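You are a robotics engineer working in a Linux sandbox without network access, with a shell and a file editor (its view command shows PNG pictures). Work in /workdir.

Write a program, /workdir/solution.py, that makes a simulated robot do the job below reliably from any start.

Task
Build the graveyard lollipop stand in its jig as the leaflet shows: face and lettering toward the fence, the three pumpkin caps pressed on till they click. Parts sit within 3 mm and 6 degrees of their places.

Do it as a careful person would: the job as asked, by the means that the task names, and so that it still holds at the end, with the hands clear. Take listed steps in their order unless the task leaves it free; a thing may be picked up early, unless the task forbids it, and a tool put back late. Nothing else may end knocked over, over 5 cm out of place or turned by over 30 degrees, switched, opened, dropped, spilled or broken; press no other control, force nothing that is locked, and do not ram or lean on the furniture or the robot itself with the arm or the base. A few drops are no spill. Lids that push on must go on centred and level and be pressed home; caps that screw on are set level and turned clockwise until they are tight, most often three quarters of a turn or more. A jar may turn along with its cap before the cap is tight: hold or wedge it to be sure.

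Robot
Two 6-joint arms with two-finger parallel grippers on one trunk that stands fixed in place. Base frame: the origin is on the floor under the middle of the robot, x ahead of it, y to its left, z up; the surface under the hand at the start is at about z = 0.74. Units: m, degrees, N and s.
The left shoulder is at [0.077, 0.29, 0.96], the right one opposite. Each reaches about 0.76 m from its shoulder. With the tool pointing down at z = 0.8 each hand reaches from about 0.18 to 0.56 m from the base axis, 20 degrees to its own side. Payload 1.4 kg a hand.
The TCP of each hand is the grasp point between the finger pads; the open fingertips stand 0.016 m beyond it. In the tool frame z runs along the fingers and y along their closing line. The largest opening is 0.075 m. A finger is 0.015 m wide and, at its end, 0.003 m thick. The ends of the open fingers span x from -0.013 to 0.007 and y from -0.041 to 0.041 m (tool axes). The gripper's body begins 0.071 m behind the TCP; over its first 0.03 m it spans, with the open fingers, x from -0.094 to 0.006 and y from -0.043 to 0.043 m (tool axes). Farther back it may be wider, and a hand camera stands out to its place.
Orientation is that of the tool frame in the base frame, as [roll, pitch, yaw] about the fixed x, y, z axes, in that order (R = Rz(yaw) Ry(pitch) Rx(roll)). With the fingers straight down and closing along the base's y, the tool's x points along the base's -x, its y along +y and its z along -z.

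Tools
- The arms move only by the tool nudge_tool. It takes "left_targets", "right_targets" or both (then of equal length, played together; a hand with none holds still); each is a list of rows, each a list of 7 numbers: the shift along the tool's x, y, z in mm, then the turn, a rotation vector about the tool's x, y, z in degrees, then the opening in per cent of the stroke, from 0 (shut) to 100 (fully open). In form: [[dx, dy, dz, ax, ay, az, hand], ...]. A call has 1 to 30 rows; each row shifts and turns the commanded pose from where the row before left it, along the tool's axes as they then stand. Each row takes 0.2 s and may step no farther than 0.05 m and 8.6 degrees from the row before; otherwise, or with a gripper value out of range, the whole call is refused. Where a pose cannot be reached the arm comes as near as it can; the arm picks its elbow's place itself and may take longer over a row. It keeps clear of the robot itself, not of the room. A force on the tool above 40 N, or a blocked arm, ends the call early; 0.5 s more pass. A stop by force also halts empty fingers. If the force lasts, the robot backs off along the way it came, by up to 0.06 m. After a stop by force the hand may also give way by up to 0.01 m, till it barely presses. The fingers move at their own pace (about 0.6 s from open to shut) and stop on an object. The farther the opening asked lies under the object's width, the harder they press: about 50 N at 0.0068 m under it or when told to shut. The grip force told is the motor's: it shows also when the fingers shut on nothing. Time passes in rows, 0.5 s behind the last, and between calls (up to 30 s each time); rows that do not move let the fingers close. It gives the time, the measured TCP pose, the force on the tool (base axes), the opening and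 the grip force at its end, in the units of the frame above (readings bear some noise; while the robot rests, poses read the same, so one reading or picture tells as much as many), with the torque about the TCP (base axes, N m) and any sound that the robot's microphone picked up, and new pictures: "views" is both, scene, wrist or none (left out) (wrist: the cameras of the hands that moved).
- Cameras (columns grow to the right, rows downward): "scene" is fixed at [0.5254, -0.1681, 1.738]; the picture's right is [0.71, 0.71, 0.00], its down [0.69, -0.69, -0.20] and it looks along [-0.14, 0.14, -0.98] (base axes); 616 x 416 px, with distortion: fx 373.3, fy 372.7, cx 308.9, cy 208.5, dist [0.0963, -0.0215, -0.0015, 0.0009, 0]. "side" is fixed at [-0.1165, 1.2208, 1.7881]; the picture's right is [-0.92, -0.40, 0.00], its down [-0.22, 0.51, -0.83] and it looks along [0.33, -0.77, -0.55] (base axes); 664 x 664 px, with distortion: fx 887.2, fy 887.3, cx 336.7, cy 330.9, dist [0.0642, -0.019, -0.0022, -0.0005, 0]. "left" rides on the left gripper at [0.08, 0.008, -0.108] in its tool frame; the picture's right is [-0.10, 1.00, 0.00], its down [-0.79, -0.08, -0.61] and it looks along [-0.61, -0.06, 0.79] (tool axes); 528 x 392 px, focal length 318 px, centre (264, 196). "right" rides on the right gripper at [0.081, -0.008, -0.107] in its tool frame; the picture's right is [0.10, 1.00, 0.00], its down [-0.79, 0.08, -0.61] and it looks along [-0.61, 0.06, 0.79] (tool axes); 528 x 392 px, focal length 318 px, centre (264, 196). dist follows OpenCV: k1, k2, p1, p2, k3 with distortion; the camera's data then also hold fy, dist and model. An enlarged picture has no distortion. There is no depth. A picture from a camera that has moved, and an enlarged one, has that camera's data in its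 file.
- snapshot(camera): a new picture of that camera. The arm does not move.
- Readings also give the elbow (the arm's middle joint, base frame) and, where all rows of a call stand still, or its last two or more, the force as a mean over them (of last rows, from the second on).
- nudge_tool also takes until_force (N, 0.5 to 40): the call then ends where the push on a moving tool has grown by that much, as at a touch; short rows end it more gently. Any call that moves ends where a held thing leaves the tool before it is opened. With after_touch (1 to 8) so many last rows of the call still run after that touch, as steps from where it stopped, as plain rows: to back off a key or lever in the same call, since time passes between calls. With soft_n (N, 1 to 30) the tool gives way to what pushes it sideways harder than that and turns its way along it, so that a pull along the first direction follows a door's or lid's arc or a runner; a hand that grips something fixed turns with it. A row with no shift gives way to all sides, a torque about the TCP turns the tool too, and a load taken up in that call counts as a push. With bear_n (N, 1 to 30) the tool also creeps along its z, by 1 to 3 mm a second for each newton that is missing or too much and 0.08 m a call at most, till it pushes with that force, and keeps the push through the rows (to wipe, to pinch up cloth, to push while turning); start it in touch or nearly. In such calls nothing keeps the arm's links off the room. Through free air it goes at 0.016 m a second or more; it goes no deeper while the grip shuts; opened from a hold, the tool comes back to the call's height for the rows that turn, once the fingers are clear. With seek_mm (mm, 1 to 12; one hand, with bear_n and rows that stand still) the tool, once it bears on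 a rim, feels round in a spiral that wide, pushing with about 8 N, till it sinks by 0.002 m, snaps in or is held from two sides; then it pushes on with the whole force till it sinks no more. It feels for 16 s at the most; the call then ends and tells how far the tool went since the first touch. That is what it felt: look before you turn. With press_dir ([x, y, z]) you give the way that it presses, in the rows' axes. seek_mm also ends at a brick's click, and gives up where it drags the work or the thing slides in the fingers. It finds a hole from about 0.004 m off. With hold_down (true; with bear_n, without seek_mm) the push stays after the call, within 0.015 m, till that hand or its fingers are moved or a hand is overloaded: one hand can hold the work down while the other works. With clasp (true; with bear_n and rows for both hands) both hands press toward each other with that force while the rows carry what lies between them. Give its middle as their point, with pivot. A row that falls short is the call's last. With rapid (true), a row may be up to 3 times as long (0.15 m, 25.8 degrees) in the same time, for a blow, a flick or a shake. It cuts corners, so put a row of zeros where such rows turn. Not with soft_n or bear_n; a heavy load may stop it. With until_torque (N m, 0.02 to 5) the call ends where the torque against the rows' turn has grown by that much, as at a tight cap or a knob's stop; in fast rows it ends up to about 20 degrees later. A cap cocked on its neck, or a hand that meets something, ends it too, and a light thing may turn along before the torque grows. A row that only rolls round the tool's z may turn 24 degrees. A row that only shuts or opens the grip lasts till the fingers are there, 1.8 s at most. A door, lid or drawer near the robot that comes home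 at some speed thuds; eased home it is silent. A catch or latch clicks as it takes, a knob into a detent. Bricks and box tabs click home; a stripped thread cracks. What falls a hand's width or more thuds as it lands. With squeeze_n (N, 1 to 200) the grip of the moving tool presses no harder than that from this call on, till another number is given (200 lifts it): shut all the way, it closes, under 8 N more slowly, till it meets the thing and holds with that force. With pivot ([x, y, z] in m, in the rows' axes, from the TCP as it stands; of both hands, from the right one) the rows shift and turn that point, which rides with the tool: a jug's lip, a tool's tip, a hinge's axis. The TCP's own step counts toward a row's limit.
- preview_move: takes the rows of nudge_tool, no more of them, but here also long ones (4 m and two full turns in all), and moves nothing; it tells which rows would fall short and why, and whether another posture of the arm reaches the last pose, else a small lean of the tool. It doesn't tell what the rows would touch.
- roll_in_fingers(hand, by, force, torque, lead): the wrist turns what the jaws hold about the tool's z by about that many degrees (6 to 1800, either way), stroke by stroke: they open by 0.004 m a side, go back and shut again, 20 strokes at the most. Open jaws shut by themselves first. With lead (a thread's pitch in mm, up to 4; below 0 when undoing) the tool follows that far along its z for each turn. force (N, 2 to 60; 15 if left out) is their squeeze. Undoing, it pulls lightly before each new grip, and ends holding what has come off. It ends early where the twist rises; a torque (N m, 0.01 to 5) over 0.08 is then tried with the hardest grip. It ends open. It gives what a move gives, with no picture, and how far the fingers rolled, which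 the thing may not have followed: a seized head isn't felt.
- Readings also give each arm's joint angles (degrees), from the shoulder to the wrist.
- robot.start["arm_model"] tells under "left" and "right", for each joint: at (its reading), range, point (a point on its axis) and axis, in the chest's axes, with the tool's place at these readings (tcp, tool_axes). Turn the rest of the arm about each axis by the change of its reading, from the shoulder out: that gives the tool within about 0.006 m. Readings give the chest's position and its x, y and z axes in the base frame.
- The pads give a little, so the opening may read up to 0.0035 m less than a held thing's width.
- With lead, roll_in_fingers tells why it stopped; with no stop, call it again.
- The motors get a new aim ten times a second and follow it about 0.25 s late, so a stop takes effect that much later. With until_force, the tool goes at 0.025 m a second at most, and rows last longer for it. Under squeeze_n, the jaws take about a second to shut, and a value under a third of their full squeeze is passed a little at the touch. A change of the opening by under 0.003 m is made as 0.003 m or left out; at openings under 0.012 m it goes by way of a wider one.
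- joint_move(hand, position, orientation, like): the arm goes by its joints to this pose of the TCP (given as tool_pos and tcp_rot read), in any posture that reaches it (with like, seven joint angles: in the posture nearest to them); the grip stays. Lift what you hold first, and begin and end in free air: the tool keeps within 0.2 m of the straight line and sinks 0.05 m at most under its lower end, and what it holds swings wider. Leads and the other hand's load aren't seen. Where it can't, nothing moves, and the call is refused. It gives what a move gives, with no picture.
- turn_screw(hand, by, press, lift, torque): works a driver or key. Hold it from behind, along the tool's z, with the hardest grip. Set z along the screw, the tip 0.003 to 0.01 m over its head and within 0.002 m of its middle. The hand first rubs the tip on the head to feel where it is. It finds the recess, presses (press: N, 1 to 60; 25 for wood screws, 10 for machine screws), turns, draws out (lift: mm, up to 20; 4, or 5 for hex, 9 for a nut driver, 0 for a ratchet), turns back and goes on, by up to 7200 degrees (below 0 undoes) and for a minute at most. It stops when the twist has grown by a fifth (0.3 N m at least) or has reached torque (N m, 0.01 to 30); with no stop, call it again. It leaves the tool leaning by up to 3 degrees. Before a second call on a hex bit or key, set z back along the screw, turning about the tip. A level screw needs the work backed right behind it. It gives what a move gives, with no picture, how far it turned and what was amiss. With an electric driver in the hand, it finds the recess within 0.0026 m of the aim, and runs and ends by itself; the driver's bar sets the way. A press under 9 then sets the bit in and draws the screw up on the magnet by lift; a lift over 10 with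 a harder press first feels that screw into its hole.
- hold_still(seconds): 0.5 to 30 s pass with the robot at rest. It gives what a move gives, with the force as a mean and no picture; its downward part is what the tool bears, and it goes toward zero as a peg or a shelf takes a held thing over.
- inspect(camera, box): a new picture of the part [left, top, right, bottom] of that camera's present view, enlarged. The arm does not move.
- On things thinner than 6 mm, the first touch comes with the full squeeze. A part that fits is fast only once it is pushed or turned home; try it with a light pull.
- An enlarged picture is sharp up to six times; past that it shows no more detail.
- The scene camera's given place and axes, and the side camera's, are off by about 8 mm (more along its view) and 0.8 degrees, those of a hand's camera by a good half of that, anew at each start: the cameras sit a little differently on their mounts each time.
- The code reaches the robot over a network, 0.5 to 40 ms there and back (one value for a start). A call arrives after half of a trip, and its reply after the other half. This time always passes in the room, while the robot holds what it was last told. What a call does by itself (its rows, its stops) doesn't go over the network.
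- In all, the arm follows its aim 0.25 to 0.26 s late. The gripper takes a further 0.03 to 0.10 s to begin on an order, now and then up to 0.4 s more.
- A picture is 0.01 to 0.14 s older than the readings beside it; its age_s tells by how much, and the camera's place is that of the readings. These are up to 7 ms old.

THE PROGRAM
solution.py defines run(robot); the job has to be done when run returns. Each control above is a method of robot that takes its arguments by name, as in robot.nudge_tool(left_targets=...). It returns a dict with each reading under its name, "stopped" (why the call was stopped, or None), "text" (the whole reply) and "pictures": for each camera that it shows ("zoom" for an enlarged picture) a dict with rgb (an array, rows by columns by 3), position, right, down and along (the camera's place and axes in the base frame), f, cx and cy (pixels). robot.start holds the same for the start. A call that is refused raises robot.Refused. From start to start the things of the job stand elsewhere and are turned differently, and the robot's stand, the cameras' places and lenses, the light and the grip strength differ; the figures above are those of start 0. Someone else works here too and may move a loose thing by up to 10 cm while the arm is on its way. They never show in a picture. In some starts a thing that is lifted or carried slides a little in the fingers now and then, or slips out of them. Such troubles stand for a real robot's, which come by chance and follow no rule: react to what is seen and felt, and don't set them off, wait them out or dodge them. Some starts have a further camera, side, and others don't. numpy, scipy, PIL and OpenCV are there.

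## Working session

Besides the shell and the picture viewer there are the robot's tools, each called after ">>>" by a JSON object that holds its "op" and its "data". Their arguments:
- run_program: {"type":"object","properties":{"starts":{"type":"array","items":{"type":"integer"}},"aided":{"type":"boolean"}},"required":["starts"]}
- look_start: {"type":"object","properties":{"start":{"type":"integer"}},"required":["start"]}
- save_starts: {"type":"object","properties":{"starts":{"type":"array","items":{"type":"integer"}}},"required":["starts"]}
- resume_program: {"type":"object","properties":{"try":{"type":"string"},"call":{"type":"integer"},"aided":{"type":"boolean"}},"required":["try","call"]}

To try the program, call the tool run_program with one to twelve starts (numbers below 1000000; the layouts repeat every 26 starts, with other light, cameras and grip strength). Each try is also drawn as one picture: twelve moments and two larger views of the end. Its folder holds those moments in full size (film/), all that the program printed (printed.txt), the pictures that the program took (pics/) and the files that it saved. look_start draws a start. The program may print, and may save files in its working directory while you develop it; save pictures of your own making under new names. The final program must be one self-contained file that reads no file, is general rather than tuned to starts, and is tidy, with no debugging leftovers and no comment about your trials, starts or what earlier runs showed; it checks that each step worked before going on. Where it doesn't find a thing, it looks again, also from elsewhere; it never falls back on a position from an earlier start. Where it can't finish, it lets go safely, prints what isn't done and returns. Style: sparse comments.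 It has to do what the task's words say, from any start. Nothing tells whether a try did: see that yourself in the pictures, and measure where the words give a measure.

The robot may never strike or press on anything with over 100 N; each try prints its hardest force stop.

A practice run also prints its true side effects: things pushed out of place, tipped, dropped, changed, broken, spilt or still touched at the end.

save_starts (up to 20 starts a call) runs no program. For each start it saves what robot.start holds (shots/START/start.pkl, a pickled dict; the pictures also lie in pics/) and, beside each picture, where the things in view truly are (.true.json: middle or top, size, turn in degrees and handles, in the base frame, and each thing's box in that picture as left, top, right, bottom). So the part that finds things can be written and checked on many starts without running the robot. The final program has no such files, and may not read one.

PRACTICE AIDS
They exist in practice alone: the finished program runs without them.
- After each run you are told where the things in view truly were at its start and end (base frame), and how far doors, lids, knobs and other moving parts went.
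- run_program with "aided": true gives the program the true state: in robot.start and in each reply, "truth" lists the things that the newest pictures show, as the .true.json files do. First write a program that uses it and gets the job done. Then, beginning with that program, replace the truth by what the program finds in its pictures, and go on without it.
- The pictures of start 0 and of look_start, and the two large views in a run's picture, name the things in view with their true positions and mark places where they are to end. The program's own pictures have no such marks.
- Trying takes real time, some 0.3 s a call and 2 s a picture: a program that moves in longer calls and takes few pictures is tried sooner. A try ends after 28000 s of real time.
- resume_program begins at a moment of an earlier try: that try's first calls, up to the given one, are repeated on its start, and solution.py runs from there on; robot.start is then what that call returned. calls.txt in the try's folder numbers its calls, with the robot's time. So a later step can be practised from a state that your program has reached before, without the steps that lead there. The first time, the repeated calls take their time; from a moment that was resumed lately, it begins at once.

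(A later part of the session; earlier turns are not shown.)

```bash
cd /workdir && cat > dev/show.sh <<'E'
#!/bin/bash
# show.sh run [from] [to] [exclude regex]
cut -c1-170 /workdir/runs/$1*/printed.txt | grep -vE "${4:-fit .* base}" | sed 's/  */ /g; s/\[ /[/g; s/ \]/]/g' | sed -n "${2:-1},${3:-200}p"
E
chmod +x dev/show.sh; dev/show.sh 020 1 48; ls runs/020_start0 | tr '\n' ' '
```

```text
STEP 0 pegged
 [2] pick right pegged w22 tilt 20 at [2. -0. 116.]
 fit 1 pegged sup 0.84 n 398 z [-0.1 0.3 -0.1 -1. 0. 0.2] sd 1.68
 fit 2 pegged sup 0.65 n 1183 z [0.7 -0.7 1. 0.7 -0. -0.1] sd 0.53
 [20] insert right tilt 21 at [7. -0. 121.]
 fit 5 pegged sup 0.79 n 1303 z [3.1 0.6 -1.1 0. -2.8 0.4] sd 0.22
 hover [0.7 3.4 20.2] [-0.4 3.3 20.1 0.6 -4.5 -1.1] F [0.3 0.5 1.] w 21.1 
 fit 8 pegged sup 0.78 n 1021 z [0.2 0. -0.6 -0. -0.1 -0.2] sd 0.19
 hover [0.4 -1.1 19.1] [0.3 -1.1 19.1 -0.1 -0.4 0.5] F [-0.4 -0.4 0.2] w 21.1 
 lower 10.1 [-0.4 0.2 7.7 -0.1 0.1 -0.2] F [1.5 0.8 -0.9] w 21.1 
 lower -1.3 [-0.1 0.4 1.3 0. -0.1 -0.1] F [-1.9 -0.5 0.1] w 21.1 
 lower -2.0 [-0.1 0.4 1.3 0. -0.1 -0.2] F [-2. -1.4 -0.6] w 21.1 
 circle 1.3 [-0.6 0.6 1. -0.2 0.2 -0.1] F [-1.5 -0.3 0.7] w 21.1 
 lower -2.0 [-0.4 0.6 1. -0.1 -0.1 -0.1] F [-2.3 -1.1 -0.6] w 21.1 
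 push 5 [529.5 -116.3 894.8] F [-1.2 -0.9 3.5] w 21.1 
 pushed 0 [0.2 0.9 1.7 -0.2 -0.1 -0.3] F [-1. -0.4 -1.] w 21.1 
 [46] let_go right w 21.1 F [-1. -0.4 -1.]
 fit 11 pegged sup 0.74 n 1064 z [0. -0.8 -1.4 0.1 0. 0.1] sd 0.28
 RESULT [1.231 0.323] [-0.099 0.648 1.057 0.026 -0.003 -0.322]
STEP 1 forked
 [56] pick right forked w18 tilt 50 at [4. -0. 117.]
 fit 12 forked sup 0.91 n 352 z [0.3 -0.7 -0.6 0.4 -0.1 -0.] sd 2.12
 fit 13 forked sup 0.57 n 1260 z [0.4 1.8 1.8 -0.3 -0.1 0.3] sd 0.45
 [73] hand_over from right to w9 tilt 70 at [0. 28. 70.] gap 8.8
 fit 14 forked sup 0.55 n 1325 z [-0.3 -0. -0.5 -0. -0. -0.1] sd 0.88
 fit 15 forked sup 0.51 n 1369 z [-0. 0. -0.7 0.1 -0.1 -0.1] sd 1.04
 fit 16 forked sup 0.52 n 1369 z [-0. 0. -0.4 0.1 -0. -0.] sd 1.06
 fit 17 forked sup 0.62 n 1861 z [0. -0.2 -0.2 0.1 -0.3 0.] sd 0.79
 fit 18 forked sup 0.70 n 2299 z [-0. -0.4 -0.1 0. -0.1 0.] sd 0.81
 fit 19 forked sup 0.70 n 2296 z [-0. -0.4 -0.1 0. -0. 0.] sd 0.81
 [94] let_go right w 20.1 F [-0.2 -0.2 0.4]
 [97] insert left tilt 70 at [0. 28. 70.]
 fit 22 pegged sup 0.85 n 303 z [-0.1 0.2 -0.1 -0.5 0.1 -0.2] sd 0.95
 fit 23 forked sup 0.78 n 1390 z [0.2 0.4 0.5 0.4 -0.3 0.2] sd 0.32
 hover [-2.7 0.1 143.7] [-2.7 0.1 143.7 -1.1 -1.2 -0.9] F [0.3 0.5 0.] w 8.2 
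 fit 26 pegged sup 0.80 n 584 z [0.3 0. -0.7 0.4 -0.1 -0.2] sd 0.87
 fit 27 forked sup 0.77 n 1537 z [0.1 -0.1 -0.2 0.1 0. 0.] sd 0.31
 hover [0.7 0.6 132.3] [0.7 0.6 132.3 0.5 0.8 -0.2] F [0.2 0.5 0.] w 8.2 
 lower 123.3 [-0.4 -0.4 126.2 0. 0.4 -0.] F [-0.1 1.2 0.6] w 8.2 
 lower 117.2 [-0.2 -0.2 119.6 -0. 0.3 -0.1] F [-0.1 1.1 0.4] w 8.2 
 lower 110.6 [-0.6 -0.2 113.9 -0. 0.3 -0.] F [-0.3 1.1 -0.2] w 8.2 
 circle 113.9 [4.9 3.4 101.5 1.3 -1.5 -0.1] F [0. 0. -0.7] w 8.2 
 lower 92.5 [0.8 0.6 92.9 -0. -0. -0.] F [-0.7 -0.2 -1.2] w 8.2 
 lower 83.9 [-1. 0.2 87.4 -0.3 0.3 -0.1] F [0.1 -0.9 1.] w 8.2 
 circle 87.4 [6.2 6.3 69. 2. -2. -0.7] F [0. 0.1 -0.3] w 8.2 
 lower 60.0 [4.1 1.1 65. -0.2 -1. 0.4] F [0.1 0. 2.] w 8.2 
Traceback (most recent call last):
 File "solution.py", line 1840, in run
calls.txt edges.pkl film film.png fit_001_pegged.jpg fit_002_pegged.jpg fit_005_pegged.jpg fit_008_pegged.jpg fit_011_pegged.jpg fit_012_forked.jpg fit_013_forked.jpg fit_014_forked.jpg fit_015_forked.jpg fit_016_forked.jpg fit_017_forked.jpg fit_018_forked.jpg fit_019_forked.jpg fit_020_base.jpg fit_022_pegged.jpg fit_023_forked.jpg fit_024_base.jpg fit_026_pegged.jpg fit_027_forked.jpg log.pkl pics printed.txt solution.py 
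```

```bash
cd /workdir && wc -l src/*.py dev/*.py && cat src/10_geom.py src/20_shapes.py
```

```text
   213 src/10_geom.py
   151 src/20_shapes.py
   287 src/30_vision.py
    91 src/40_room.py
   340 src/50_rig.py
    69 src/55_calibrate.py
    42 src/60_bench.py
   211 src/70_plan.py
   291 src/80_job.py
    54 src/90_run.py
    18 dev/aid.py
    49 dev/cal0.py
    57 dev/cal1.py
    41 dev/cal2.py
     6 dev/cal_s0.py
    24 dev/e5.py
    33 dev/e6.py
    26 dev/e7.py
    26 dev/e8.py
    10 dev/e9.py
    21 dev/exp1.py
    20 dev/exp2.py
    18 dev/exp3.py
    14 dev/exp4.py
    19 dev/harness.py
    45 dev/kin.py
    15 dev/lag.py
    66 dev/lib.py
    53 dev/mini.py
     9 dev/mont.py
    22 dev/rect.py
     6 dev/sub.py
    12 dev/t1.py
    12 dev/t10.py
    24 dev/t11.py
    13 dev/t2.py
    14 dev/t3.py
    34 dev/t4.py
    16 dev/t5.py
    17 dev/t6.py
    11 dev/t7.py
    14 dev/t8.py
    23 dev/t9.py
    46 dev/trace.py
  2583 total
"""Builds the graveyard lollipop stand.

The base in its jig serves to calibrate the arms and cameras. Each part is
found by fitting its shape to picture edges, picked with a planned grip (passed
between the hands where it has to be turned over), lined up over its place with
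both hand cameras, and pushed home.
"""
import functools
import itertools

import cv2
import numpy as np
from scipy.sparse.csgraph import dijkstra
from scipy.spatial import ConvexHull, cKDTree
from scipy.spatial.transform import Rotation

MM, DEG = 1e-3, np.pi / 180
UP = np.array([0.0, 0.0, 1.0])
TABLE_Z = 0.740
BASE_Z = 0.768
RNG = np.random.default_rng(0)
norm = np.linalg.norm


class Trouble(Exception):
    """A step did not work out."""


# ---------------------------------------------------------------- geometry

def frame(R=None, p=(0, 0, 0)):
    R = np.eye(3) if R is None else np.asarray(R)
    p = np.asarray(p, float)
    M = np.zeros(np.broadcast_shapes(R.shape[:-2], p.shape[:-1]) + (4, 4))
    M[..., :3, :3], M[..., :3, 3], M[..., 3, 3] = R, p, 1
    return M


def shift(x=0.0, y=0.0, z=0.0):
    return frame(None, np.stack(np.broadcast_arrays(x, y, z), -1))


def spin(axis, degrees):
    a = np.asarray(degrees, float) * DEG
    i, j = (axis + 1) % 3, (axis + 2) % 3
    M = np.zeros(a.shape + (4, 4))
    M[..., axis, axis] = M[..., 3, 3] = 1
    M[..., i, i] = M[..., j, j] = np.cos(a)
    M[..., j, i] = np.sin(a)
    M[..., i, j] = -np.sin(a)
    return M


def rx(degrees):
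    return spin(0, degrees)


def ry(degrees):
    return spin(1, degrees)


def rz(degrees):
    return spin(2, degrees)


def inv(M):
    R = np.swapaxes(M[..., :3, :3], -1, -2)
    return frame(R, -(R @ M[..., :3, 3:])[..., 0])


def apply(M, X):
    X = np.asarray(X, float)
    if X.ndim == 1:
        return M[..., :3, :3] @ X + M[..., :3, 3]
    return X @ np.swapaxes(M[..., :3, :3], -1, -2) + M[..., None, :3, 3]


def unit(v):
    return v / np.maximum(norm(v, axis=-1, keepdims=True), 1e-12)


def motion(x):
    """Rigid motion for a shift and a rotation vector."""
    return frame(Rotation.from_rotvec(x[..., 3:]).as_matrix(), x[..., :3])


def twist(M):
    return np.concatenate([M[..., :3, 3], Rotation.from_matrix(M[..., :3, :3]).as_rotvec()], -1)


def angle(u, v):
    return np.arccos(np.clip((unit(u) * unit(v)).sum(-1), -1, 1)) / DEG


def heading(M):
    return np.arctan2(M[1, 0], M[0, 0]) / DEG


def swing(u, v):
    """The smallest rotation that takes direction u to v."""
    return motion(np.r_[0, 0, 0, unit(np.cross(u, v)) * angle(u, v) * DEG])


def between(A, B, n):
    """n poses on the straight way from A to B, the last being B."""
    return A @ motion(np.arange(1, n + 1)[:, None] / n * twist(inv(A) @ B))


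def adjoint(M):
    R = M[:3, :3]
    return np.block([[R, np.cross(M[:3, 3], R.T).T], [np.zeros((3, 3)), R]])


def grid(*axes):
    return [a.ravel() for a in np.meshgrid(*axes, indexing='ij')]


class Guess:
    """An uncertain pose: about @ motion(root @ z) @ inv(about) @ pose, z being unit noise."""

    def __init__(self, pose, mm=0.0, degrees=0.0, about=None):
        self.pose = pose
        self.about = frame(None, pose[:3, 3]) if about is None else about
        self.root = np.diag(np.r_[np.broadcast_to(mm, 3) * MM, np.broadcast_to(degrees, 3) * DEG])

    def at(self, z):
        return self.about @ motion(z @ self.root.T) @ inv(self.about) @ self.pose

    def gain(self):
        return adjoint(self.about) @ self.root

    def narrowed(self, z, cov):
        new = Guess(self.at(z), about=self.about)
        new.root = self.root @ np.linalg.cholesky(cov + 1e-12 * np.eye(6))
        return new

    def spread(self, point):
        """Largest standard deviation of a point that rides on the pose."""
        A = self.gain()
        return norm(A[:3] + np.cross(A[3:].T, point).T, 2)


# -------------------------------------------------------------- kinematics

SIDE = {'left': -1, 'right': 1}
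Q_LOW = np.array([-148.0, -88, 2, -88, 2, -118])
Q_HIGH = np.array([173.0, 118, 175, 88, 178, 118])
SHOULDER, UPPER, FORE, CRANK, WRIST, REACH, ASIDE = 0.02, 0.264, 0.245, 0.06, 0.074, 0.1665, 0.044
STRAIGHT = np.arctan2(CRANK, FORE) / DEG
LENS = {'left': shift(0.0797, 0.008, -0.1073) @ rz(95.7) @ rx(-37.86),
        'right': shift(0.0795, -0.0077, -0.1076) @ rz(84.5) @ rx(-37.86)}


def mount(hand):
    return np.array([0.06, -0.3 * SIDE[hand], 0.96])


def links(hand, q, stand=np.eye(4)):
    """Frames of upper arm, forearm, wrist and tool."""
    s = SIDE[hand]
    q = np.moveaxis(np.asarray(q, float), -1, 0)
    upper = stand @ frame(None, mount(hand)) @ rz(s * q[0]) @ shift(SHOULDER) @ ry(q[1])
    fore = upper @ shift(z=UPPER) @ ry(q[2])
    wrist = fore @ shift(-CRANK, 0, FORE) @ ry(q[3])
    tool = wrist @ shift(z=WRIST) @ rx(s * (q[4] - 90)) @ rz(s * q[5]) @ shift(ASIDE, 0, REACH)
    return upper, fore, wrist, tool


def forward(hand, q, stand=np.eye(4)):
    return links(hand, q, stand)[3]


def inverse(hand, M):
    """Joint angles for tool poses; NaN where the arm is too short."""
    s = SIDE[hand]
    w = apply(M, [-ASIDE, 0, -REACH]) - mount(hand)
    turn = np.arctan2(w[..., 1], w[..., 0]) / DEG
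    R = rz(-turn) @ M
    lean = np.arcsin(np.clip(-R[..., 1, 2], -1, 1)) / DEG
    pitch = np.arctan2(R[..., 0, 2], R[..., 2, 2]) / DEG % 360
    R = rx(-lean) @ ry(-pitch) @ R
    roll = np.arctan2(R[..., 1, 0], R[..., 0, 0]) / DEG
    u = np.hypot(w[..., 0], w[..., 1]) - SHOULDER - WRIST * np.sin(pitch * DEG)
    v = w[..., 2] - WRIST * np.cos(pitch * DEG)
    fore = np.hypot(FORE, CRANK)
    k = (u * u + v * v - UPPER ** 2 - fore ** 2) / (2 * UPPER * fore)
    bend = np.arccos(np.where(np.abs(k) <= 1, k, np.nan))
    lift = (np.arctan2(u, v) - np.arctan2(fore * np.sin(bend), UPPER + fore * np.cos(bend))) / DEG
    elbow = bend / DEG + STRAIGHT
    return np.stack([s * turn, lift, elbow, pitch - lift - elbow, 90 + s * lean, s * roll], -1)


def jacobian(hand, q):
    """Shift and turn of the tool, in base axes, per radian of each joint."""
    tool = forward(hand, q)
    moved = twist(inv(tool) @ forward(hand, q + 0.01 * np.eye(6))) / (0.01 * DEG)
    return np.c_[moved[:, :3] @ tool[:3, :3].T, moved[:, 3:] @ tool[:3, :3].T].T


def gravity(q):
    """Rough load on each joint, N m."""
    wrist = 1.5 * np.sin(q[..., 1:4].sum(-1) * DEG)
    elbow = wrist + 5.1 * np.sin((q[..., 1] + q[..., 2] - STRAIGHT) * DEG)
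    shoulder = elbow + 8.5 * np.sin(q[..., 1] * DEG)
    zero = np.zeros_like(wrist)
    return np.stack([zero, shoulder, elbow, wrist, zero, zero], -1)


def tool_pose(yaw, tilt, roll=0.0):
    """Fingers down, then leant by tilt toward the heading yaw."""
    return rz(yaw) @ ry(180 - np.asarray(tilt, float)) @ rz(roll)


# ------------------------------------------------------------------ shapes

def outside(X, low, high):
    beyond = np.maximum(np.maximum(low - X, X - high), 0)
    return np.sqrt(np.einsum('...i,...i', beyond, beyond))


class Shape:
    """Convex pieces (material, corners in mm) and outlines of dark marks on their faces."""

    def __init__(self, pieces, marks=(), floor=-np.inf):
        self.materials = np.array([material for material, _ in pieces])
        self.corners = [np.asarray(corners, float) * MM for _, corners in pieces]
        planes, edges, self.starts = [], [], []
        for k, corners in enumerate(self.corners):
            hull = ConvexHull(corners)
            self.starts.append(len(planes))
            planes += list(np.unique(hull.equations.round(7), axis=0))
            for i, around in enumerate(hull.neighbors):
                for corner, j in enumerate(around):
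                    n1, n2 = hull.equations[[i, j], :3]
                    if i < j and n1 @ n2 < 0.9999:
                        a, b = corners[np.delete(hull.simplices[i], corner)]
                        edges.append(np.r_[a, b, n1, n2, k])
        self.planes = np.array(planes)
        self.edges = np.array([e for e in edges if min(e[2], e[5]) > floor * MM])
        self.marks = np.array([np.r_[a * MM, b * MM, face] for loop, face in marks
                               for a, b in zip(loop, np.roll(loop, -1, 0))]).reshape(-1, 9)
        self.boxes = [np.array([bound(corners, 0) for corners in self.corners]) for bound in (np.min, np.max)]
        every = np.vstack(self.corners)
        self.low, self.high = every.min(0), every.max(0)
        self.middle = (self.low + self.high) / 2
        self.radius = norm(every - self.middle, axis=1).max()

    def cast(self, origin, rays):
        """Depth (in ray lengths, inf for a miss), piece and surface normal of the first hits."""
        along = rays @ self.planes[:, :3].T
        t = -(self.planes[:, :3] @ origin + self.planes[:, 3]) / np.where(along == 0, 1e-12, along)
        entering = np.where(along < 0, t, -np.inf)
        enter = np.maximum.reduceat(entering, self.starts, axis=1)
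        leave = np.minimum.reduceat(np.where(along >= 0, t, np.inf), self.starts, axis=1)
        enter = np.where((enter < leave) & (enter > 0), enter, np.inf)
        depth = enter.min(1)
        return depth, enter.argmin(1), self.planes[(entering == depth[:, None]).argmax(1), :3]

    def distance(self, X):
        """Lower bound on the distance of points from the shape; below zero inside."""
        by_planes = np.maximum.reduceat(X @ self.planes[:, :3].T + self.planes[:, 3], self.starts, axis=1)
        by_boxes = outside(X[:, None], *self.boxes)
        return np.where(by_boxes > 0, np.maximum(by_planes, by_boxes), by_planes).min(1)

    def skin(self):
        """Points along the edges, about 5 mm apart."""
        X = np.vstack([np.linspace(e[:3], e[3:6], 2 + int(norm(e[3:6] - e[:3]) / 0.004)) for e in self.edges])
        return X[np.unique(np.round(X / 0.005), axis=0, return_index=True)[1]]


def block(x, y, z):
    return list(itertools.product(x, y, z))


def plate(outline):
    return [(x, y, z) for x in (-4.5, 4.5) for y, z in outline]


def both_sides(outline):
    return [plate(outline), plate([(-y, z) for y, z in outline])]


def mirrored(outline):
    return plate(list(outline) + [(-y, z) for y, z in outline])


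def arch(radius, z, n):
    return [(radius * np.cos(a), z + radius * np.sin(a)) for a in np.linspace(0, np.pi, n + 1)]


def lathe(profile, n=24):
    a = np.arange(n) * 2 * np.pi / n
    grow = 1 + (np.pi / n) ** 2 / 3
    return [(grow * r * np.cos(t), grow * r * np.sin(t), z) for r, z in profile for t in a]


def ring(x, y, z, radius, n=20):
    return np.array(lathe([(radius, z)], n)) + (x, y, 0), UP


def slot(x, y):
    return np.array([(x + a * 4.9, y + b * 12.4, 0) for a, b in ((1, 1), (-1, 1), (-1, -1), (1, -1))]), UP


def eye(y, z, wide, high):
    a = np.arange(14) * 2 * np.pi / 14
    return np.stack([np.full(14, -4.5), y - wide * np.cos(a), z + high * np.sin(a)], 1), np.array([-1.0, 0, 0])


def made_of(material, pieces):
    return [(material, corners) for corners in pieces]


# Places on the base: x away from the fence, y to the left, mm from its middle.
SLOTS = {'pegged': (20, -90), 'ghost': (50, -18), 'round': (-2, 98), 'cross': (-2, 40), 'pointed': (-2, -18)}
STICK_HOLES = {'yellow': (50, 112), 'purple': (50, 74), 'red': (50, 36)}
POST_HOLES = [(-52, -105), (-52, 0), (-52, 105)]

TAB = [('wood', mirrored([(12, -15), (12, 0)]))]
BRANCHES = (both_sides([(13, 48), (29.5, 60), (26, 68), (12, 64)])
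            + both_sides([(29.5, 60), (42, 83), (36, 85), (26, 68)])
            + both_sides([(12, 83), (25, 95), (21, 102), (11, 97)])
            + both_sides([(25, 95), (30, 119), (24, 120), (21, 102)]))


def lollipop(colour):
    ball = [(4, 77), (10, 81), (13, 87), (13, 93), (10, 99), (4, 103)]
    return Shape([('stick', lathe([(2, 0), (2, 69)], 16)), (colour, lathe([(6, 68), (2.8, 77)], 16)),
                  (colour, lathe(ball, 16))])


SHAPES = {
    'base': Shape([('green', block((-70, 70), (-130, 130), (-26, 0)))],
                  [slot(*p) for p in SLOTS.values()] + [ring(*p, 0, 2.4, 12) for p in STICK_HOLES.values()]
                  + [ring(*p, 0, 5.2) for p in POST_HOLES], floor=-1),
    'pegged': Shape(TAB + made_of('bark', [mirrored([(16, 0), (14, 18)]), mirrored([(14, 18), (12.6, 60)])]
                                  + both_sides([(5, 60), (12.6, 60), (11, 128), (6, 128), (5, 120)]) + BRANCHES)),
    'forked': Shape(made_of('bark', both_sides([(6, 0), (16, 0), (13, 48), (12.5, 64), (5, 64), (5, 8)])
                            + [mirrored([(12.5, 64), (10.5, 100), (8, 132), (0, 142)])] + BRANCHES)),
    'ghost': Shape(TAB + made_of('white', [mirrored([(23, 0), (20, 30)]),
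                                           plate([(20, 30), (-20, 30)] + arch(18, 70, 10))]
                                 + both_sides([(20, 30), (29, 43), (25, 49), (19, 46)])),
                   [eye(-6, 74, 3.2, 4.4), eye(6, 74, 3.2, 4.4), eye(0, 62, 3.4, 5)]),
    'round': Shape(TAB + made_of('stone', [plate([(22, 0), (-22, 0)] + arch(22, 38, 10))])),
    'cross': Shape(TAB + made_of('stone', [mirrored([(18, 0), (18, 10)]), mirrored([(8, 10), (8, 72)]),
                                           mirrored([(22, 42), (22, 56)])])),
    'pointed': Shape(TAB + made_of('stone', [mirrored([(22, 0), (22, 42), (13, 57), (0, 68)])])),
    'yellow': lollipop('yellow'), 'purple': lollipop('purple'), 'red': lollipop('red'),
    'post': Shape([('wood', lathe([(4.8, -14), (4.8, 0)])), ('black', lathe([(7.5, 0), (7.5, 22)])),
                   ('wood', lathe([(4, 22), (4, 41), (3, 42)]))]),
    'rail': Shape([('black', block((-10, 10), (-122, 122), (0, 9)))], [ring(0, y, 9, 4.8) for _, y in POST_HOLES]),
    'cap': Shape([('orange', lathe([(9, 0), (12, 4.5), (12, 13), (9, 17.5)], 16)),
                  ('green', lathe([(2.5, 17.5), (2.3, 23)], 12))]),
}

# The finger on the tool's +y side, shut.
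FINGER = Shape(made_of('black', [
    [(-5, 0, 16), (6, 0, 16), (-4, 3, 16), (6, 3, 16), (-33, 0, -13), (6, 0, -13), (-30, 9.5, -13), (6, 9.5, -13)],
    [(-33, 0, -13), (6, 0, -13), (-30, 9.5, -13), (6, 9.5, -13), (-60, 1, -40), (6, 1, -40), (-60, 19, -40), (6, 19, -40)],
    [(-60, 1, -40), (6, 1, -40), (-60, 19, -40), (6, 19, -40)] + block((-94, 6), (2, 27), (-68, -53))]))
PALM = Shape(made_of('black', [block((-94, 6), (-43, 43), (-87, -63)), block((-94, -16), (-28, 28), (-200, -87)),
                               block((-16, 100), (-18, 18), (-134, -116))]))
```

```bash
cd /workdir && cat src/30_vision.py src/40_room.py
```

```text
# ------------------------------------------------------------------ vision

# Per material: log(r/g), log(b/g), their tolerances, and the range of log brightness.
COLOURS = {
    'green': (-0.42, -0.68, 0.14, 0.25, 3.2, 5.3),
    'bark': (0.40, -0.28, 0.22, 0.25, 2.3, 4.3),
    'white': (0.15, -0.18, 0.12, 0.17, 4.2, 6.0),
    'stone': (0.14, -0.10, 0.12, 0.17, 3.6, 5.2),
    'stick': (0.15, -0.18, 0.12, 0.17, 4.4, 6.0),
    'wood': (0.36, -0.58, 0.14, 0.22, 3.8, 5.5),
    'black': (0.12, -0.10, 0.14, 0.20, 0.0, 4.2),
    'orange': (0.90, -0.85, 0.20, 0.35, 3.6, 5.2),
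    'yellow': (0.42, -1.60, 0.18, 0.50, 3.5, 5.5),
    'purple': (0.90, 1.00, 0.50, 0.50, 2.5, 5.0),
    'red': (1.90, -0.05, 0.55, 0.35, 3.0, 5.2),
}
BASE_RGB = np.array([62.0, 97.0, 46.0])


def likeness(logs, material):
    red, blue, red_tol, blue_tol, dark, bright = COLOURS[material]
    r, g, b = logs[..., 0], logs[..., 1], logs[..., 2]
    level = (r + g + b) / 3
    off = (np.maximum(dark - level, 0) + np.maximum(level - bright, 0)) / 0.15
    return np.exp(-0.5 * (((r - g - red) / red_tol) ** 2 + ((b - g - blue) / blue_tol) ** 2 + off ** 2))


def sample(image, uv):
    uv = (uv - 0.5).astype(np.float32)
    return cv2.remap(image, uv[..., 0], uv[..., 1], cv2.INTER_LINEAR, borderMode=cv2.BORDER_REPLICATE)


class Eye:
    """A camera at one moment; all its pictures share the pose."""

    def __init__(self, guess, balance=1.0):
        self.guess, self.balance = guess, balance

    @property
    def pose(self):
        return self.guess.pose


class View:
    def __init__(self, picture, eye):
        self.eye, self.f = eye, picture['f']
        self.centre = np.array([picture['cx'], picture['cy']])
        self.size = np.array(picture['rgb'].shape[1::-1])
        self.picture, self.raw = picture, picture['rgb']
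        self.rgb = cv2.GaussianBlur((self.raw * eye.balance).astype(np.float32), (0, 0), 0.8)
        self.logs = np.log(self.rgb + 8)
        self.maps = {}

    def pixels(self, local):
        return self.centre + self.f * local[..., :2] / np.maximum(local[..., 2:], 1e-3)

    def project(self, X):
        return self.pixels(apply(inv(self.eye.pose), X))

    def ground(self, uv, z):
        """Where the rays through these pixels meet the level z."""
        ray = np.concatenate([(uv - self.centre) / self.f, np.ones(np.shape(uv)[:-1] + (1,))], -1)
        ray = ray @ self.eye.pose[:3, :3].T
        return self.eye.pose[:3, 3] + ray * (z - self.eye.pose[2, 3]) / ray[..., 2:]

    def shows(self, uv, margin=3):
        return ((uv > margin) & (uv < self.size - margin)).all(-1)

    def colour(self, material, blur=0):
        if (material, blur) not in self.maps:
            self.maps[material, blur] = (cv2.GaussianBlur(self.colour(material), (0, 0), blur) if blur
                                         else likeness(self.logs, material))
        return self.maps[material, blur]

    def contrast(self, blur):
        """Edge strength in eight directions, widened by blur."""
        if blur not in self.maps:
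            if blur:
                width = np.ones((2 * int(blur / 2) + 1,) * 2, np.uint8)
                layers = [cv2.GaussianBlur(cv2.dilate(m, width), (0, 0), 0.7 * blur) for m in self.contrast(0)]
            else:
                smooth = cv2.GaussianBlur(np.log(self.rgb + 20), (0, 0), 1.0)
                gx, gy = (cv2.Sobel(smooth, cv2.CV_32F, i, 1 - i) / 8 for i in (1, 0))
                xx, xy, yy = (gx * gx).sum(2), (gx * gy).sum(2), (gy * gy).sum(2)
                power = xx + yy + 1e-9
                layers = []
                for a in np.arange(8) * np.pi / 8:
                    share = (xx * np.cos(a) ** 2 + xy * np.sin(2 * a) + yy * np.sin(a) ** 2) / power
                    layers.append((share ** 6 * power / (power + 0.06 ** 2)).astype(np.float32))
            self.maps[blur] = np.array(layers)
        return self.maps[blur]


def hidden(origin, X, blockers):
    """Which of the points X lie behind one of the (shape, pose) blockers."""
    out = np.zeros(len(X), bool)
    length = norm(X - origin, axis=1)
    rays = unit(X - origin)
    for shape, pose in blockers:
        to = apply(pose, shape.middle) - origin
        near = ~out & (norm(np.cross(rays, to), axis=1) < shape.radius) & (norm(to) - shape.radius < length)
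        if near.any():
            depth = shape.cast(apply(inv(pose), origin), rays[near] @ pose[:3, :3])[0]
            out[near] = depth < length[near] - 1.5 * MM
    return out


RIM, FOLD, MARK = range(3)


class Outline:
    """Points along the edges that a shape shows in a view, with normals that point outward."""

    def __init__(self, shape, pose, view, blockers=(), count=350, margin=-3):
        local = inv(view.eye.pose) @ pose
        origin = inv(local)[:3, 3]
        E, marks = shape.edges, shape.marks
        front1, front2 = (((origin - E[:, :3]) * E[:, k:k + 3]).sum(1) > 0 for k in (6, 9))
        E = E[(front1 != front2) | (front1 & ((E[:, 6:9] * E[:, 9:12]).sum(1) < 0.5))]
        marks = marks[(unit(origin - marks[:, :3]) * marks[:, 6:]).sum(1) > 0.15]
        a, b = np.vstack([E[:, :3], marks[:, :3]]), np.vstack([E[:, 3:6], marks[:, 3:6]])
        away = np.vstack([E[:, 6:9] + E[:, 9:12], np.cross(marks[:, 3:6] - marks[:, :3], marks[:, 6:])])
        piece = np.r_[E[:, 12], np.full(len(marks), -1)].astype(int)

        ua, ub = view.pixels(apply(local, a)), view.pixels(apply(local, b))
        length = np.minimum(norm(ub - ua, axis=1), 3000)
        ends = np.cumsum(length)
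        spots = np.arange(1.0, ends[-1], 2.0)
        k = np.searchsorted(ends, spots)
        X = b[k] + (a[k] - b[k]) * ((ends[k] - spots) / length[k])[:, None]
        Y = apply(local, X)
        keep = np.flatnonzero(view.shows(view.pixels(Y), -margin) & (Y[:, 2] > 0.03))
        keep = keep[::max(1, len(keep) // (2 * count))]
        k, X, Y = k[keep], X[keep], Y[keep]
        side = unit(np.cross(X - origin, b[k] - a[k]))
        side *= np.where((side * away[k]).sum(1) < 0, -1, 1)[:, None]
        pixel = Y[:, 2:] / view.f

        mark = piece[k] < 0
        inner, inner_piece, inner_normal = shape.cast(origin, X - 0.02 * MM * side - origin)
        outer, outer_piece, outer_normal = shape.cast(origin, X + 0.3 * pixel * side - origin)
        seen = np.isfinite(inner) & ((inner_piece == piece[k]) | (inner > 1 - 0.5 * MM / Y[:, 2]))
        material = shape.materials[np.where(mark, inner_piece, piece[k])]
        rim = ~np.isfinite(outer) | (shape.materials[outer_piece] != material)
        fold = (inner_normal * outer_normal).sum(1) < 0.6
        keep = np.flatnonzero(seen & (mark | rim | fold))
        keep = keep[~hidden(view.eye.pose[:3, 3], apply(pose, X[keep]), blockers)]
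        self.X, self.material = X[keep], material[keep]
        self.kind = np.where(mark, MARK, np.where(rim, RIM, FOLD))[keep]
        self.uv = view.pixels(Y[keep])
        self.normal = unit((side[keep] @ local[:3, :3].T)[:, :2])
        self.view = view

    def __len__(self):
        return len(self.X)

    def score(self, poses, blur):
        """How well the picture agrees with the outline at each pose, summed over its points."""
        view = self.view
        pick = np.arange(0, len(self), max(1, len(self) // 100))
        local = (inv(view.eye.pose) @ poses).astype(np.float32)
        uv = view.pixels(self.X[pick].astype(np.float32) @ local[:, :3, :3].transpose(0, 2, 1) + local[:, None, :3, 3])
        shown = view.shows(uv, 1)
        n = self.normal[pick]
        turn = np.round(np.arctan2(n[:, 1], n[:, 0]) * 8 / np.pi).astype(int) % 8
        ij = np.clip(uv, 0, view.size - 1).astype(int)
        total = view.contrast(blur)[turn, ij[..., 1], ij[..., 0]]
        inward = -n * np.where(self.kind[pick] == MARK, -1, 1)[:, None] * (1.5 + blur)
        for material in set(self.material[pick]):
            of = self.material[pick] == material
            colour = view.colour(material, 0.6 * blur)
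            total[:, of] += 0.7 * sample(colour, uv[:, of] + inward[of])
            total[:, of] -= 0.5 * sample(colour, uv[:, of] - inward[of]) * (self.kind[pick][of] != FOLD)
        return np.average(np.where(shown, total, 0.35), 1, np.where(self.kind[pick] == FOLD, 0.5, 1)) * len(self)

    def match(self, reach):
        """Offset along each normal to the likeliest edge within reach (pixels), and its strength."""
        view, gap = self.view, 8
        steps = np.arange(-2 * np.ceil(reach) - gap, 2 * np.ceil(reach) + gap + 1) / 2
        uv = self.uv[:, None] + steps[:, None] * self.normal[:, None]
        rgb = sample(view.rgb, uv)
        mid, inside, outside = slice(gap, -gap), slice(gap - 5, -gap - 5), slice(gap + 5, 5 - gap)
        rise = rgb[:, gap + 2:2 - gap] - rgb[:, gap - 2:-gap - 2]
        slope = norm(rise, axis=2)
        level = norm(rise / (rgb[:, mid] + 20), axis=2)
        strength = level ** 2 / (level ** 2 + 0.13 ** 2)
        for material in set(self.material):
            of = self.material == material
            like = likeness(np.log(rgb[of] + 8), material)
            kind = self.kind[of, None]
            dark = np.where(rise[of, :, 1] > 0, 1.0, 0.6 if material == 'black' else 0.0)
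            strength[of] *= np.where(kind == MARK, dark * (0.25 + 0.75 * like[:, outside]),
                                     np.where(kind == RIM, (0.4 + 0.6 * like[:, inside]) * (1 - 0.4 * like[:, outside]),
                                              0.6 * (0.3 + 0.7 * np.minimum(like[:, inside], like[:, outside]))))
        peak = np.zeros(slope.shape, bool)
        peak[:, 1:-1] = (slope[:, 1:-1] >= slope[:, :-2]) & (slope[:, 1:-1] > slope[:, 2:])
        strength *= peak & view.shows(uv[:, mid], 2) & (np.abs(steps[mid]) <= reach)
        j = np.clip((strength * np.exp(-(steps[mid] / reach) ** 2)).argmax(1), 1, slope.shape[1] - 2)
        i = np.arange(len(j))
        bend = np.minimum(slope[i, j - 1] - 2 * slope[i, j] + slope[i, j + 1], -1e-6)
        return steps[mid][j] + np.clip(0.25 * (slope[i, j - 1] - slope[i, j + 1]) / bend, -0.5, 0.5), strength[i, j]

    def jacobian(self, pose):
        """Change of each point's place along its normal with a small motion of the shape."""
        X = apply(pose, self.X)
        eye = self.view.eye.pose
        Y = apply(inv(eye), X)
        g = np.c_[self.normal, -(self.normal * Y[:, :2]).sum(1) / Y[:, 2]] * self.view.f / Y[:, 2:] @ eye[:3, :3].T
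        return np.c_[g, np.cross(X, g)]


def search(shape, guess, views, blockers=(), particles=1500):
    """Coarse match by annealed sampling; returns the best z of the guess."""
    outlines = [Outline(shape, guess.pose, view, blockers, 150, 60) for view in views]
    outlines = [o for o in outlines if len(o) > 5]
    if not outlines:
        return np.zeros(6)
    J = np.vstack([o.jacobian(guess.pose) for o in outlines]) @ guess.gain()
    seen = J.T @ J / len(J)
    blurs = [b for b in (12, 6, 3) if b < 0.8 * np.sqrt(np.trace(seen))] + [1.5]
    count = sum(map(len, outlines))
    z = 1.3 * RNG.standard_normal((particles, 6))
    z[0] = 0
    for blur in np.repeat(blurs, 3):
        poses = guess.at(z)
        score = sum(o.score(poses, blur) for o in outlines) / count - 0.004 * (z * z).sum(1)
        best = z[np.argsort(-score)[:particles // 40]]
        jitter = np.linalg.cholesky(np.linalg.inv(seen / (0.5 * blur) ** 2 + 6 * np.eye(6)))
        steps = RNG.standard_normal((20 * len(best), 6)) @ jitter.T * RNG.uniform(0.3, 1.2, (20 * len(best), 1))
        z = np.vstack([best, np.repeat(best, 20, 0) + steps])
    return z[0]


class Fit:
    """Pose of a shape from picture edges; the poses of the eyes give way as far as they are uncertain."""

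    def __init__(self, shape, guess, views, blockers=(), start=None):
        eyes = list(dict.fromkeys(view.eye for view in views))
        z = np.zeros((1 + len(eyes), 6))
        z[0] = search(shape, guess, views, blockers) if start is None else start
        cov = np.eye(z.size)
        self.support, self.points = 0.0, 0
        for reach in (7.0, 6.0, 5.0, 3.5, 2.5, 2.0):
            found = []
            for view in views:
                k = 1 + eyes.index(view.eye)
                pose = view.eye.pose @ inv(view.eye.guess.at(z[k])) @ guess.at(z[0])
                outline = Outline(shape, pose, view, blockers)
                if len(outline):
                    J = outline.jacobian(pose)
                    A = np.zeros((len(J), z.size))
                    A[:, :6], A[:, 6 * k:6 * k + 6] = J @ guess.gain(), -J @ view.eye.guess.gain()
                    found.append((A, *outline.match(reach), outline.kind != FOLD))
            if not found:
                self.support, self.points = 0.0, 0
                break
            A, offset, strength, firm = map(np.concatenate, zip(*found))
            step = np.zeros(z.size)
            for scale in np.geomspace(reach / 2, max(0.6, reach / 5), 6):
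                weight = strength / (1 + ((offset - A @ step) / scale) ** 2) ** 2 / (1 + scale) ** 2
                cov = np.linalg.inv(A.T @ (A * weight[:, None]) + np.eye(z.size))
                step = cov @ (A.T @ (weight * offset) - z.ravel())
            z += step.reshape(z.shape)
            agree = (np.abs(offset - A @ step) < 1.3) * np.minimum(strength / 0.3, 1)
            self.points = int(firm.sum())
            self.support = float(agree[firm].sum() / max(self.points, 1))
        self.z = z[0]
        self.eyes = {eye: eye.guess.at(moved) for eye, moved in zip(eyes, z[1:])}
        self.guess = guess.narrowed(z[0], cov[:6, :6])
        self.pose = self.guess.pose


def sight(eye, shape, pose, views, blockers=(), least=0.55):
    """Corrects the eye's pose by a shape of known pose. Returns the fit, or None if it is poor."""
    prior = eye.guess
    stand_in = Guess(pose, about=prior.about)
    stand_in.root = prior.root
    eye.guess = Guess(prior.pose)
    fit = Fit(shape, stand_in, views, blockers)
    if fit.support < least or fit.points < 30:
        eye.guess = prior
        return None
    eye.guess = Guess(pose @ inv(fit.pose) @ prior.pose, about=prior.about)
    eye.guess.root = fit.guess.root
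    return fit


# --------------------------------------------------------------- clearance

FAR = 0.025
WIDE = 0.075


class Thing:
    def __init__(self, kind, pose, shape=None):
        self.kind, self.pose, self.shape = kind, pose, shape or SHAPES[kind]
        self.lost = False


def fixture(pose, x, y, z, kind='fixture'):
    return Thing(kind, pose, Shape([('wood', block(x, y, z))]))


def zone(pose, x, y, z):
    """Space to keep out of; unlike a fixture it hides nothing."""
    return fixture(pose, x, y, z, 'zone')


def hand_spheres():
    """Rows of x, y, z, radius, and the side to which the sphere moves as the hand opens."""
    rows = []
    for z in (14.5, 11.5, 7.5, 2.5, -4, -11, -19, -29, -41, -56):
        r = np.interp(-z, (-16, 0, 13, 40, 56), (1.5, 3.25, 4.75, 9.5, 13.5))
        back = np.interp(-z, (-16, 32, 53), (-6, -50, -94))
        rows += [(x, side * r, z, r, side * 500) for x in np.linspace(back + r, 6 - r, 5) for side in (-1, 1)]
    rows += [(x, y, -78, 14, 0) for x in np.linspace(-85, -3, 5) for y in np.linspace(-34, 34, 4)]
    rows += [(-44, 0, z, 33, 0) for z in (-112, -140, -168, -196)]
    rows += [(x, 0, -122, 12, 0) for x in (-5, 10, 25, 40, 55, 70)]
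    rows += [(87, y, -119, 17, 0) for y in (-9, 9)]
    return np.array(rows) * MM


HAND = hand_spheres()
LIMBS = [np.array(rows) * MM for rows in (
    [(0, 0, z, 45) for z in (100, 180, 264)],
    [(-60, 0, z, 40) for z in (20, 75, 130, 185)],
    [(0, 0, 0, 45), (0, 0, 74, 38), (-40, 0, 74, 38), (-68, 0, 74, 38)])]
RADII = np.concatenate([HAND[:, 3]] + [limb[:, 3] for limb in LIMBS])


def hand_at(tool, opening):
    return apply(tool, HAND[:, :3] + np.asarray(opening)[..., None, None] * HAND[:, 4:] * (0, 1, 0))


def arm_at(arm, q, opening):
    *frames, tool = links(arm.hand, q, arm.stand)
    return np.concatenate([hand_at(tool, opening)] + [apply(M, limb[:, :3]) for M, limb in zip(frames, LIMBS)], -2)


def gap_to_things(X, radii, things):
    """Least gap between each set of spheres and the things, up to FAR."""
    gap = np.full(len(X), FAR)
    if not len(X):
        return gap
    flat = X.reshape(-1, 3).astype(np.float32)
    tree = cKDTree(flat, balanced_tree=False, compact_nodes=False, leafsize=64)
    for thing in things:
        shape = thing.shape
        near = np.array(tree.query_ball_point(apply(thing.pose, shape.middle), shape.radius + radii.max() + FAR), int)
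        local = apply(inv(thing.pose), flat[near].reshape(-1, 3))
        row, r = near // X.shape[1], radii[near % X.shape[1]]
        close = outside(local, shape.low, shape.high) - r < np.maximum(gap[row], 0)
        np.minimum.at(gap, row[close], shape.distance(local[close]) - r[close])
    return gap


def gap_to_spheres(X, radii, Y, other_radii):
    """Least gap between each set of spheres and the spheres Y."""
    gap = np.empty(len(X))
    for i in range(0, len(X), 40):
        A = X[i:i + 40]
        squares = (A * A).sum(-1)[..., None] + (Y * Y).sum(-1) - 2 * A @ Y.T
        gap[i:i + 40] = ((np.sqrt(np.maximum(squares, 0)) - other_radii).min(-1) - radii).min(-1)
    return gap


def gap_to_room(X, radii, things):
    return np.minimum(gap_to_things(X, radii, things), (X[..., 2] - radii).min(-1) - TABLE_Z + 2 * MM)


def shaded(origin, X, Y, radii):
    """Which of the points X lie behind one of the spheres Y, seen from origin."""
    rays, to = unit(X - origin), Y - origin
    along = rays @ to.T
    return (((to * to).sum(1) - along ** 2 < radii ** 2) & (along > 0)
            & (along < norm(X - origin, axis=1)[:, None])).any(1)
```

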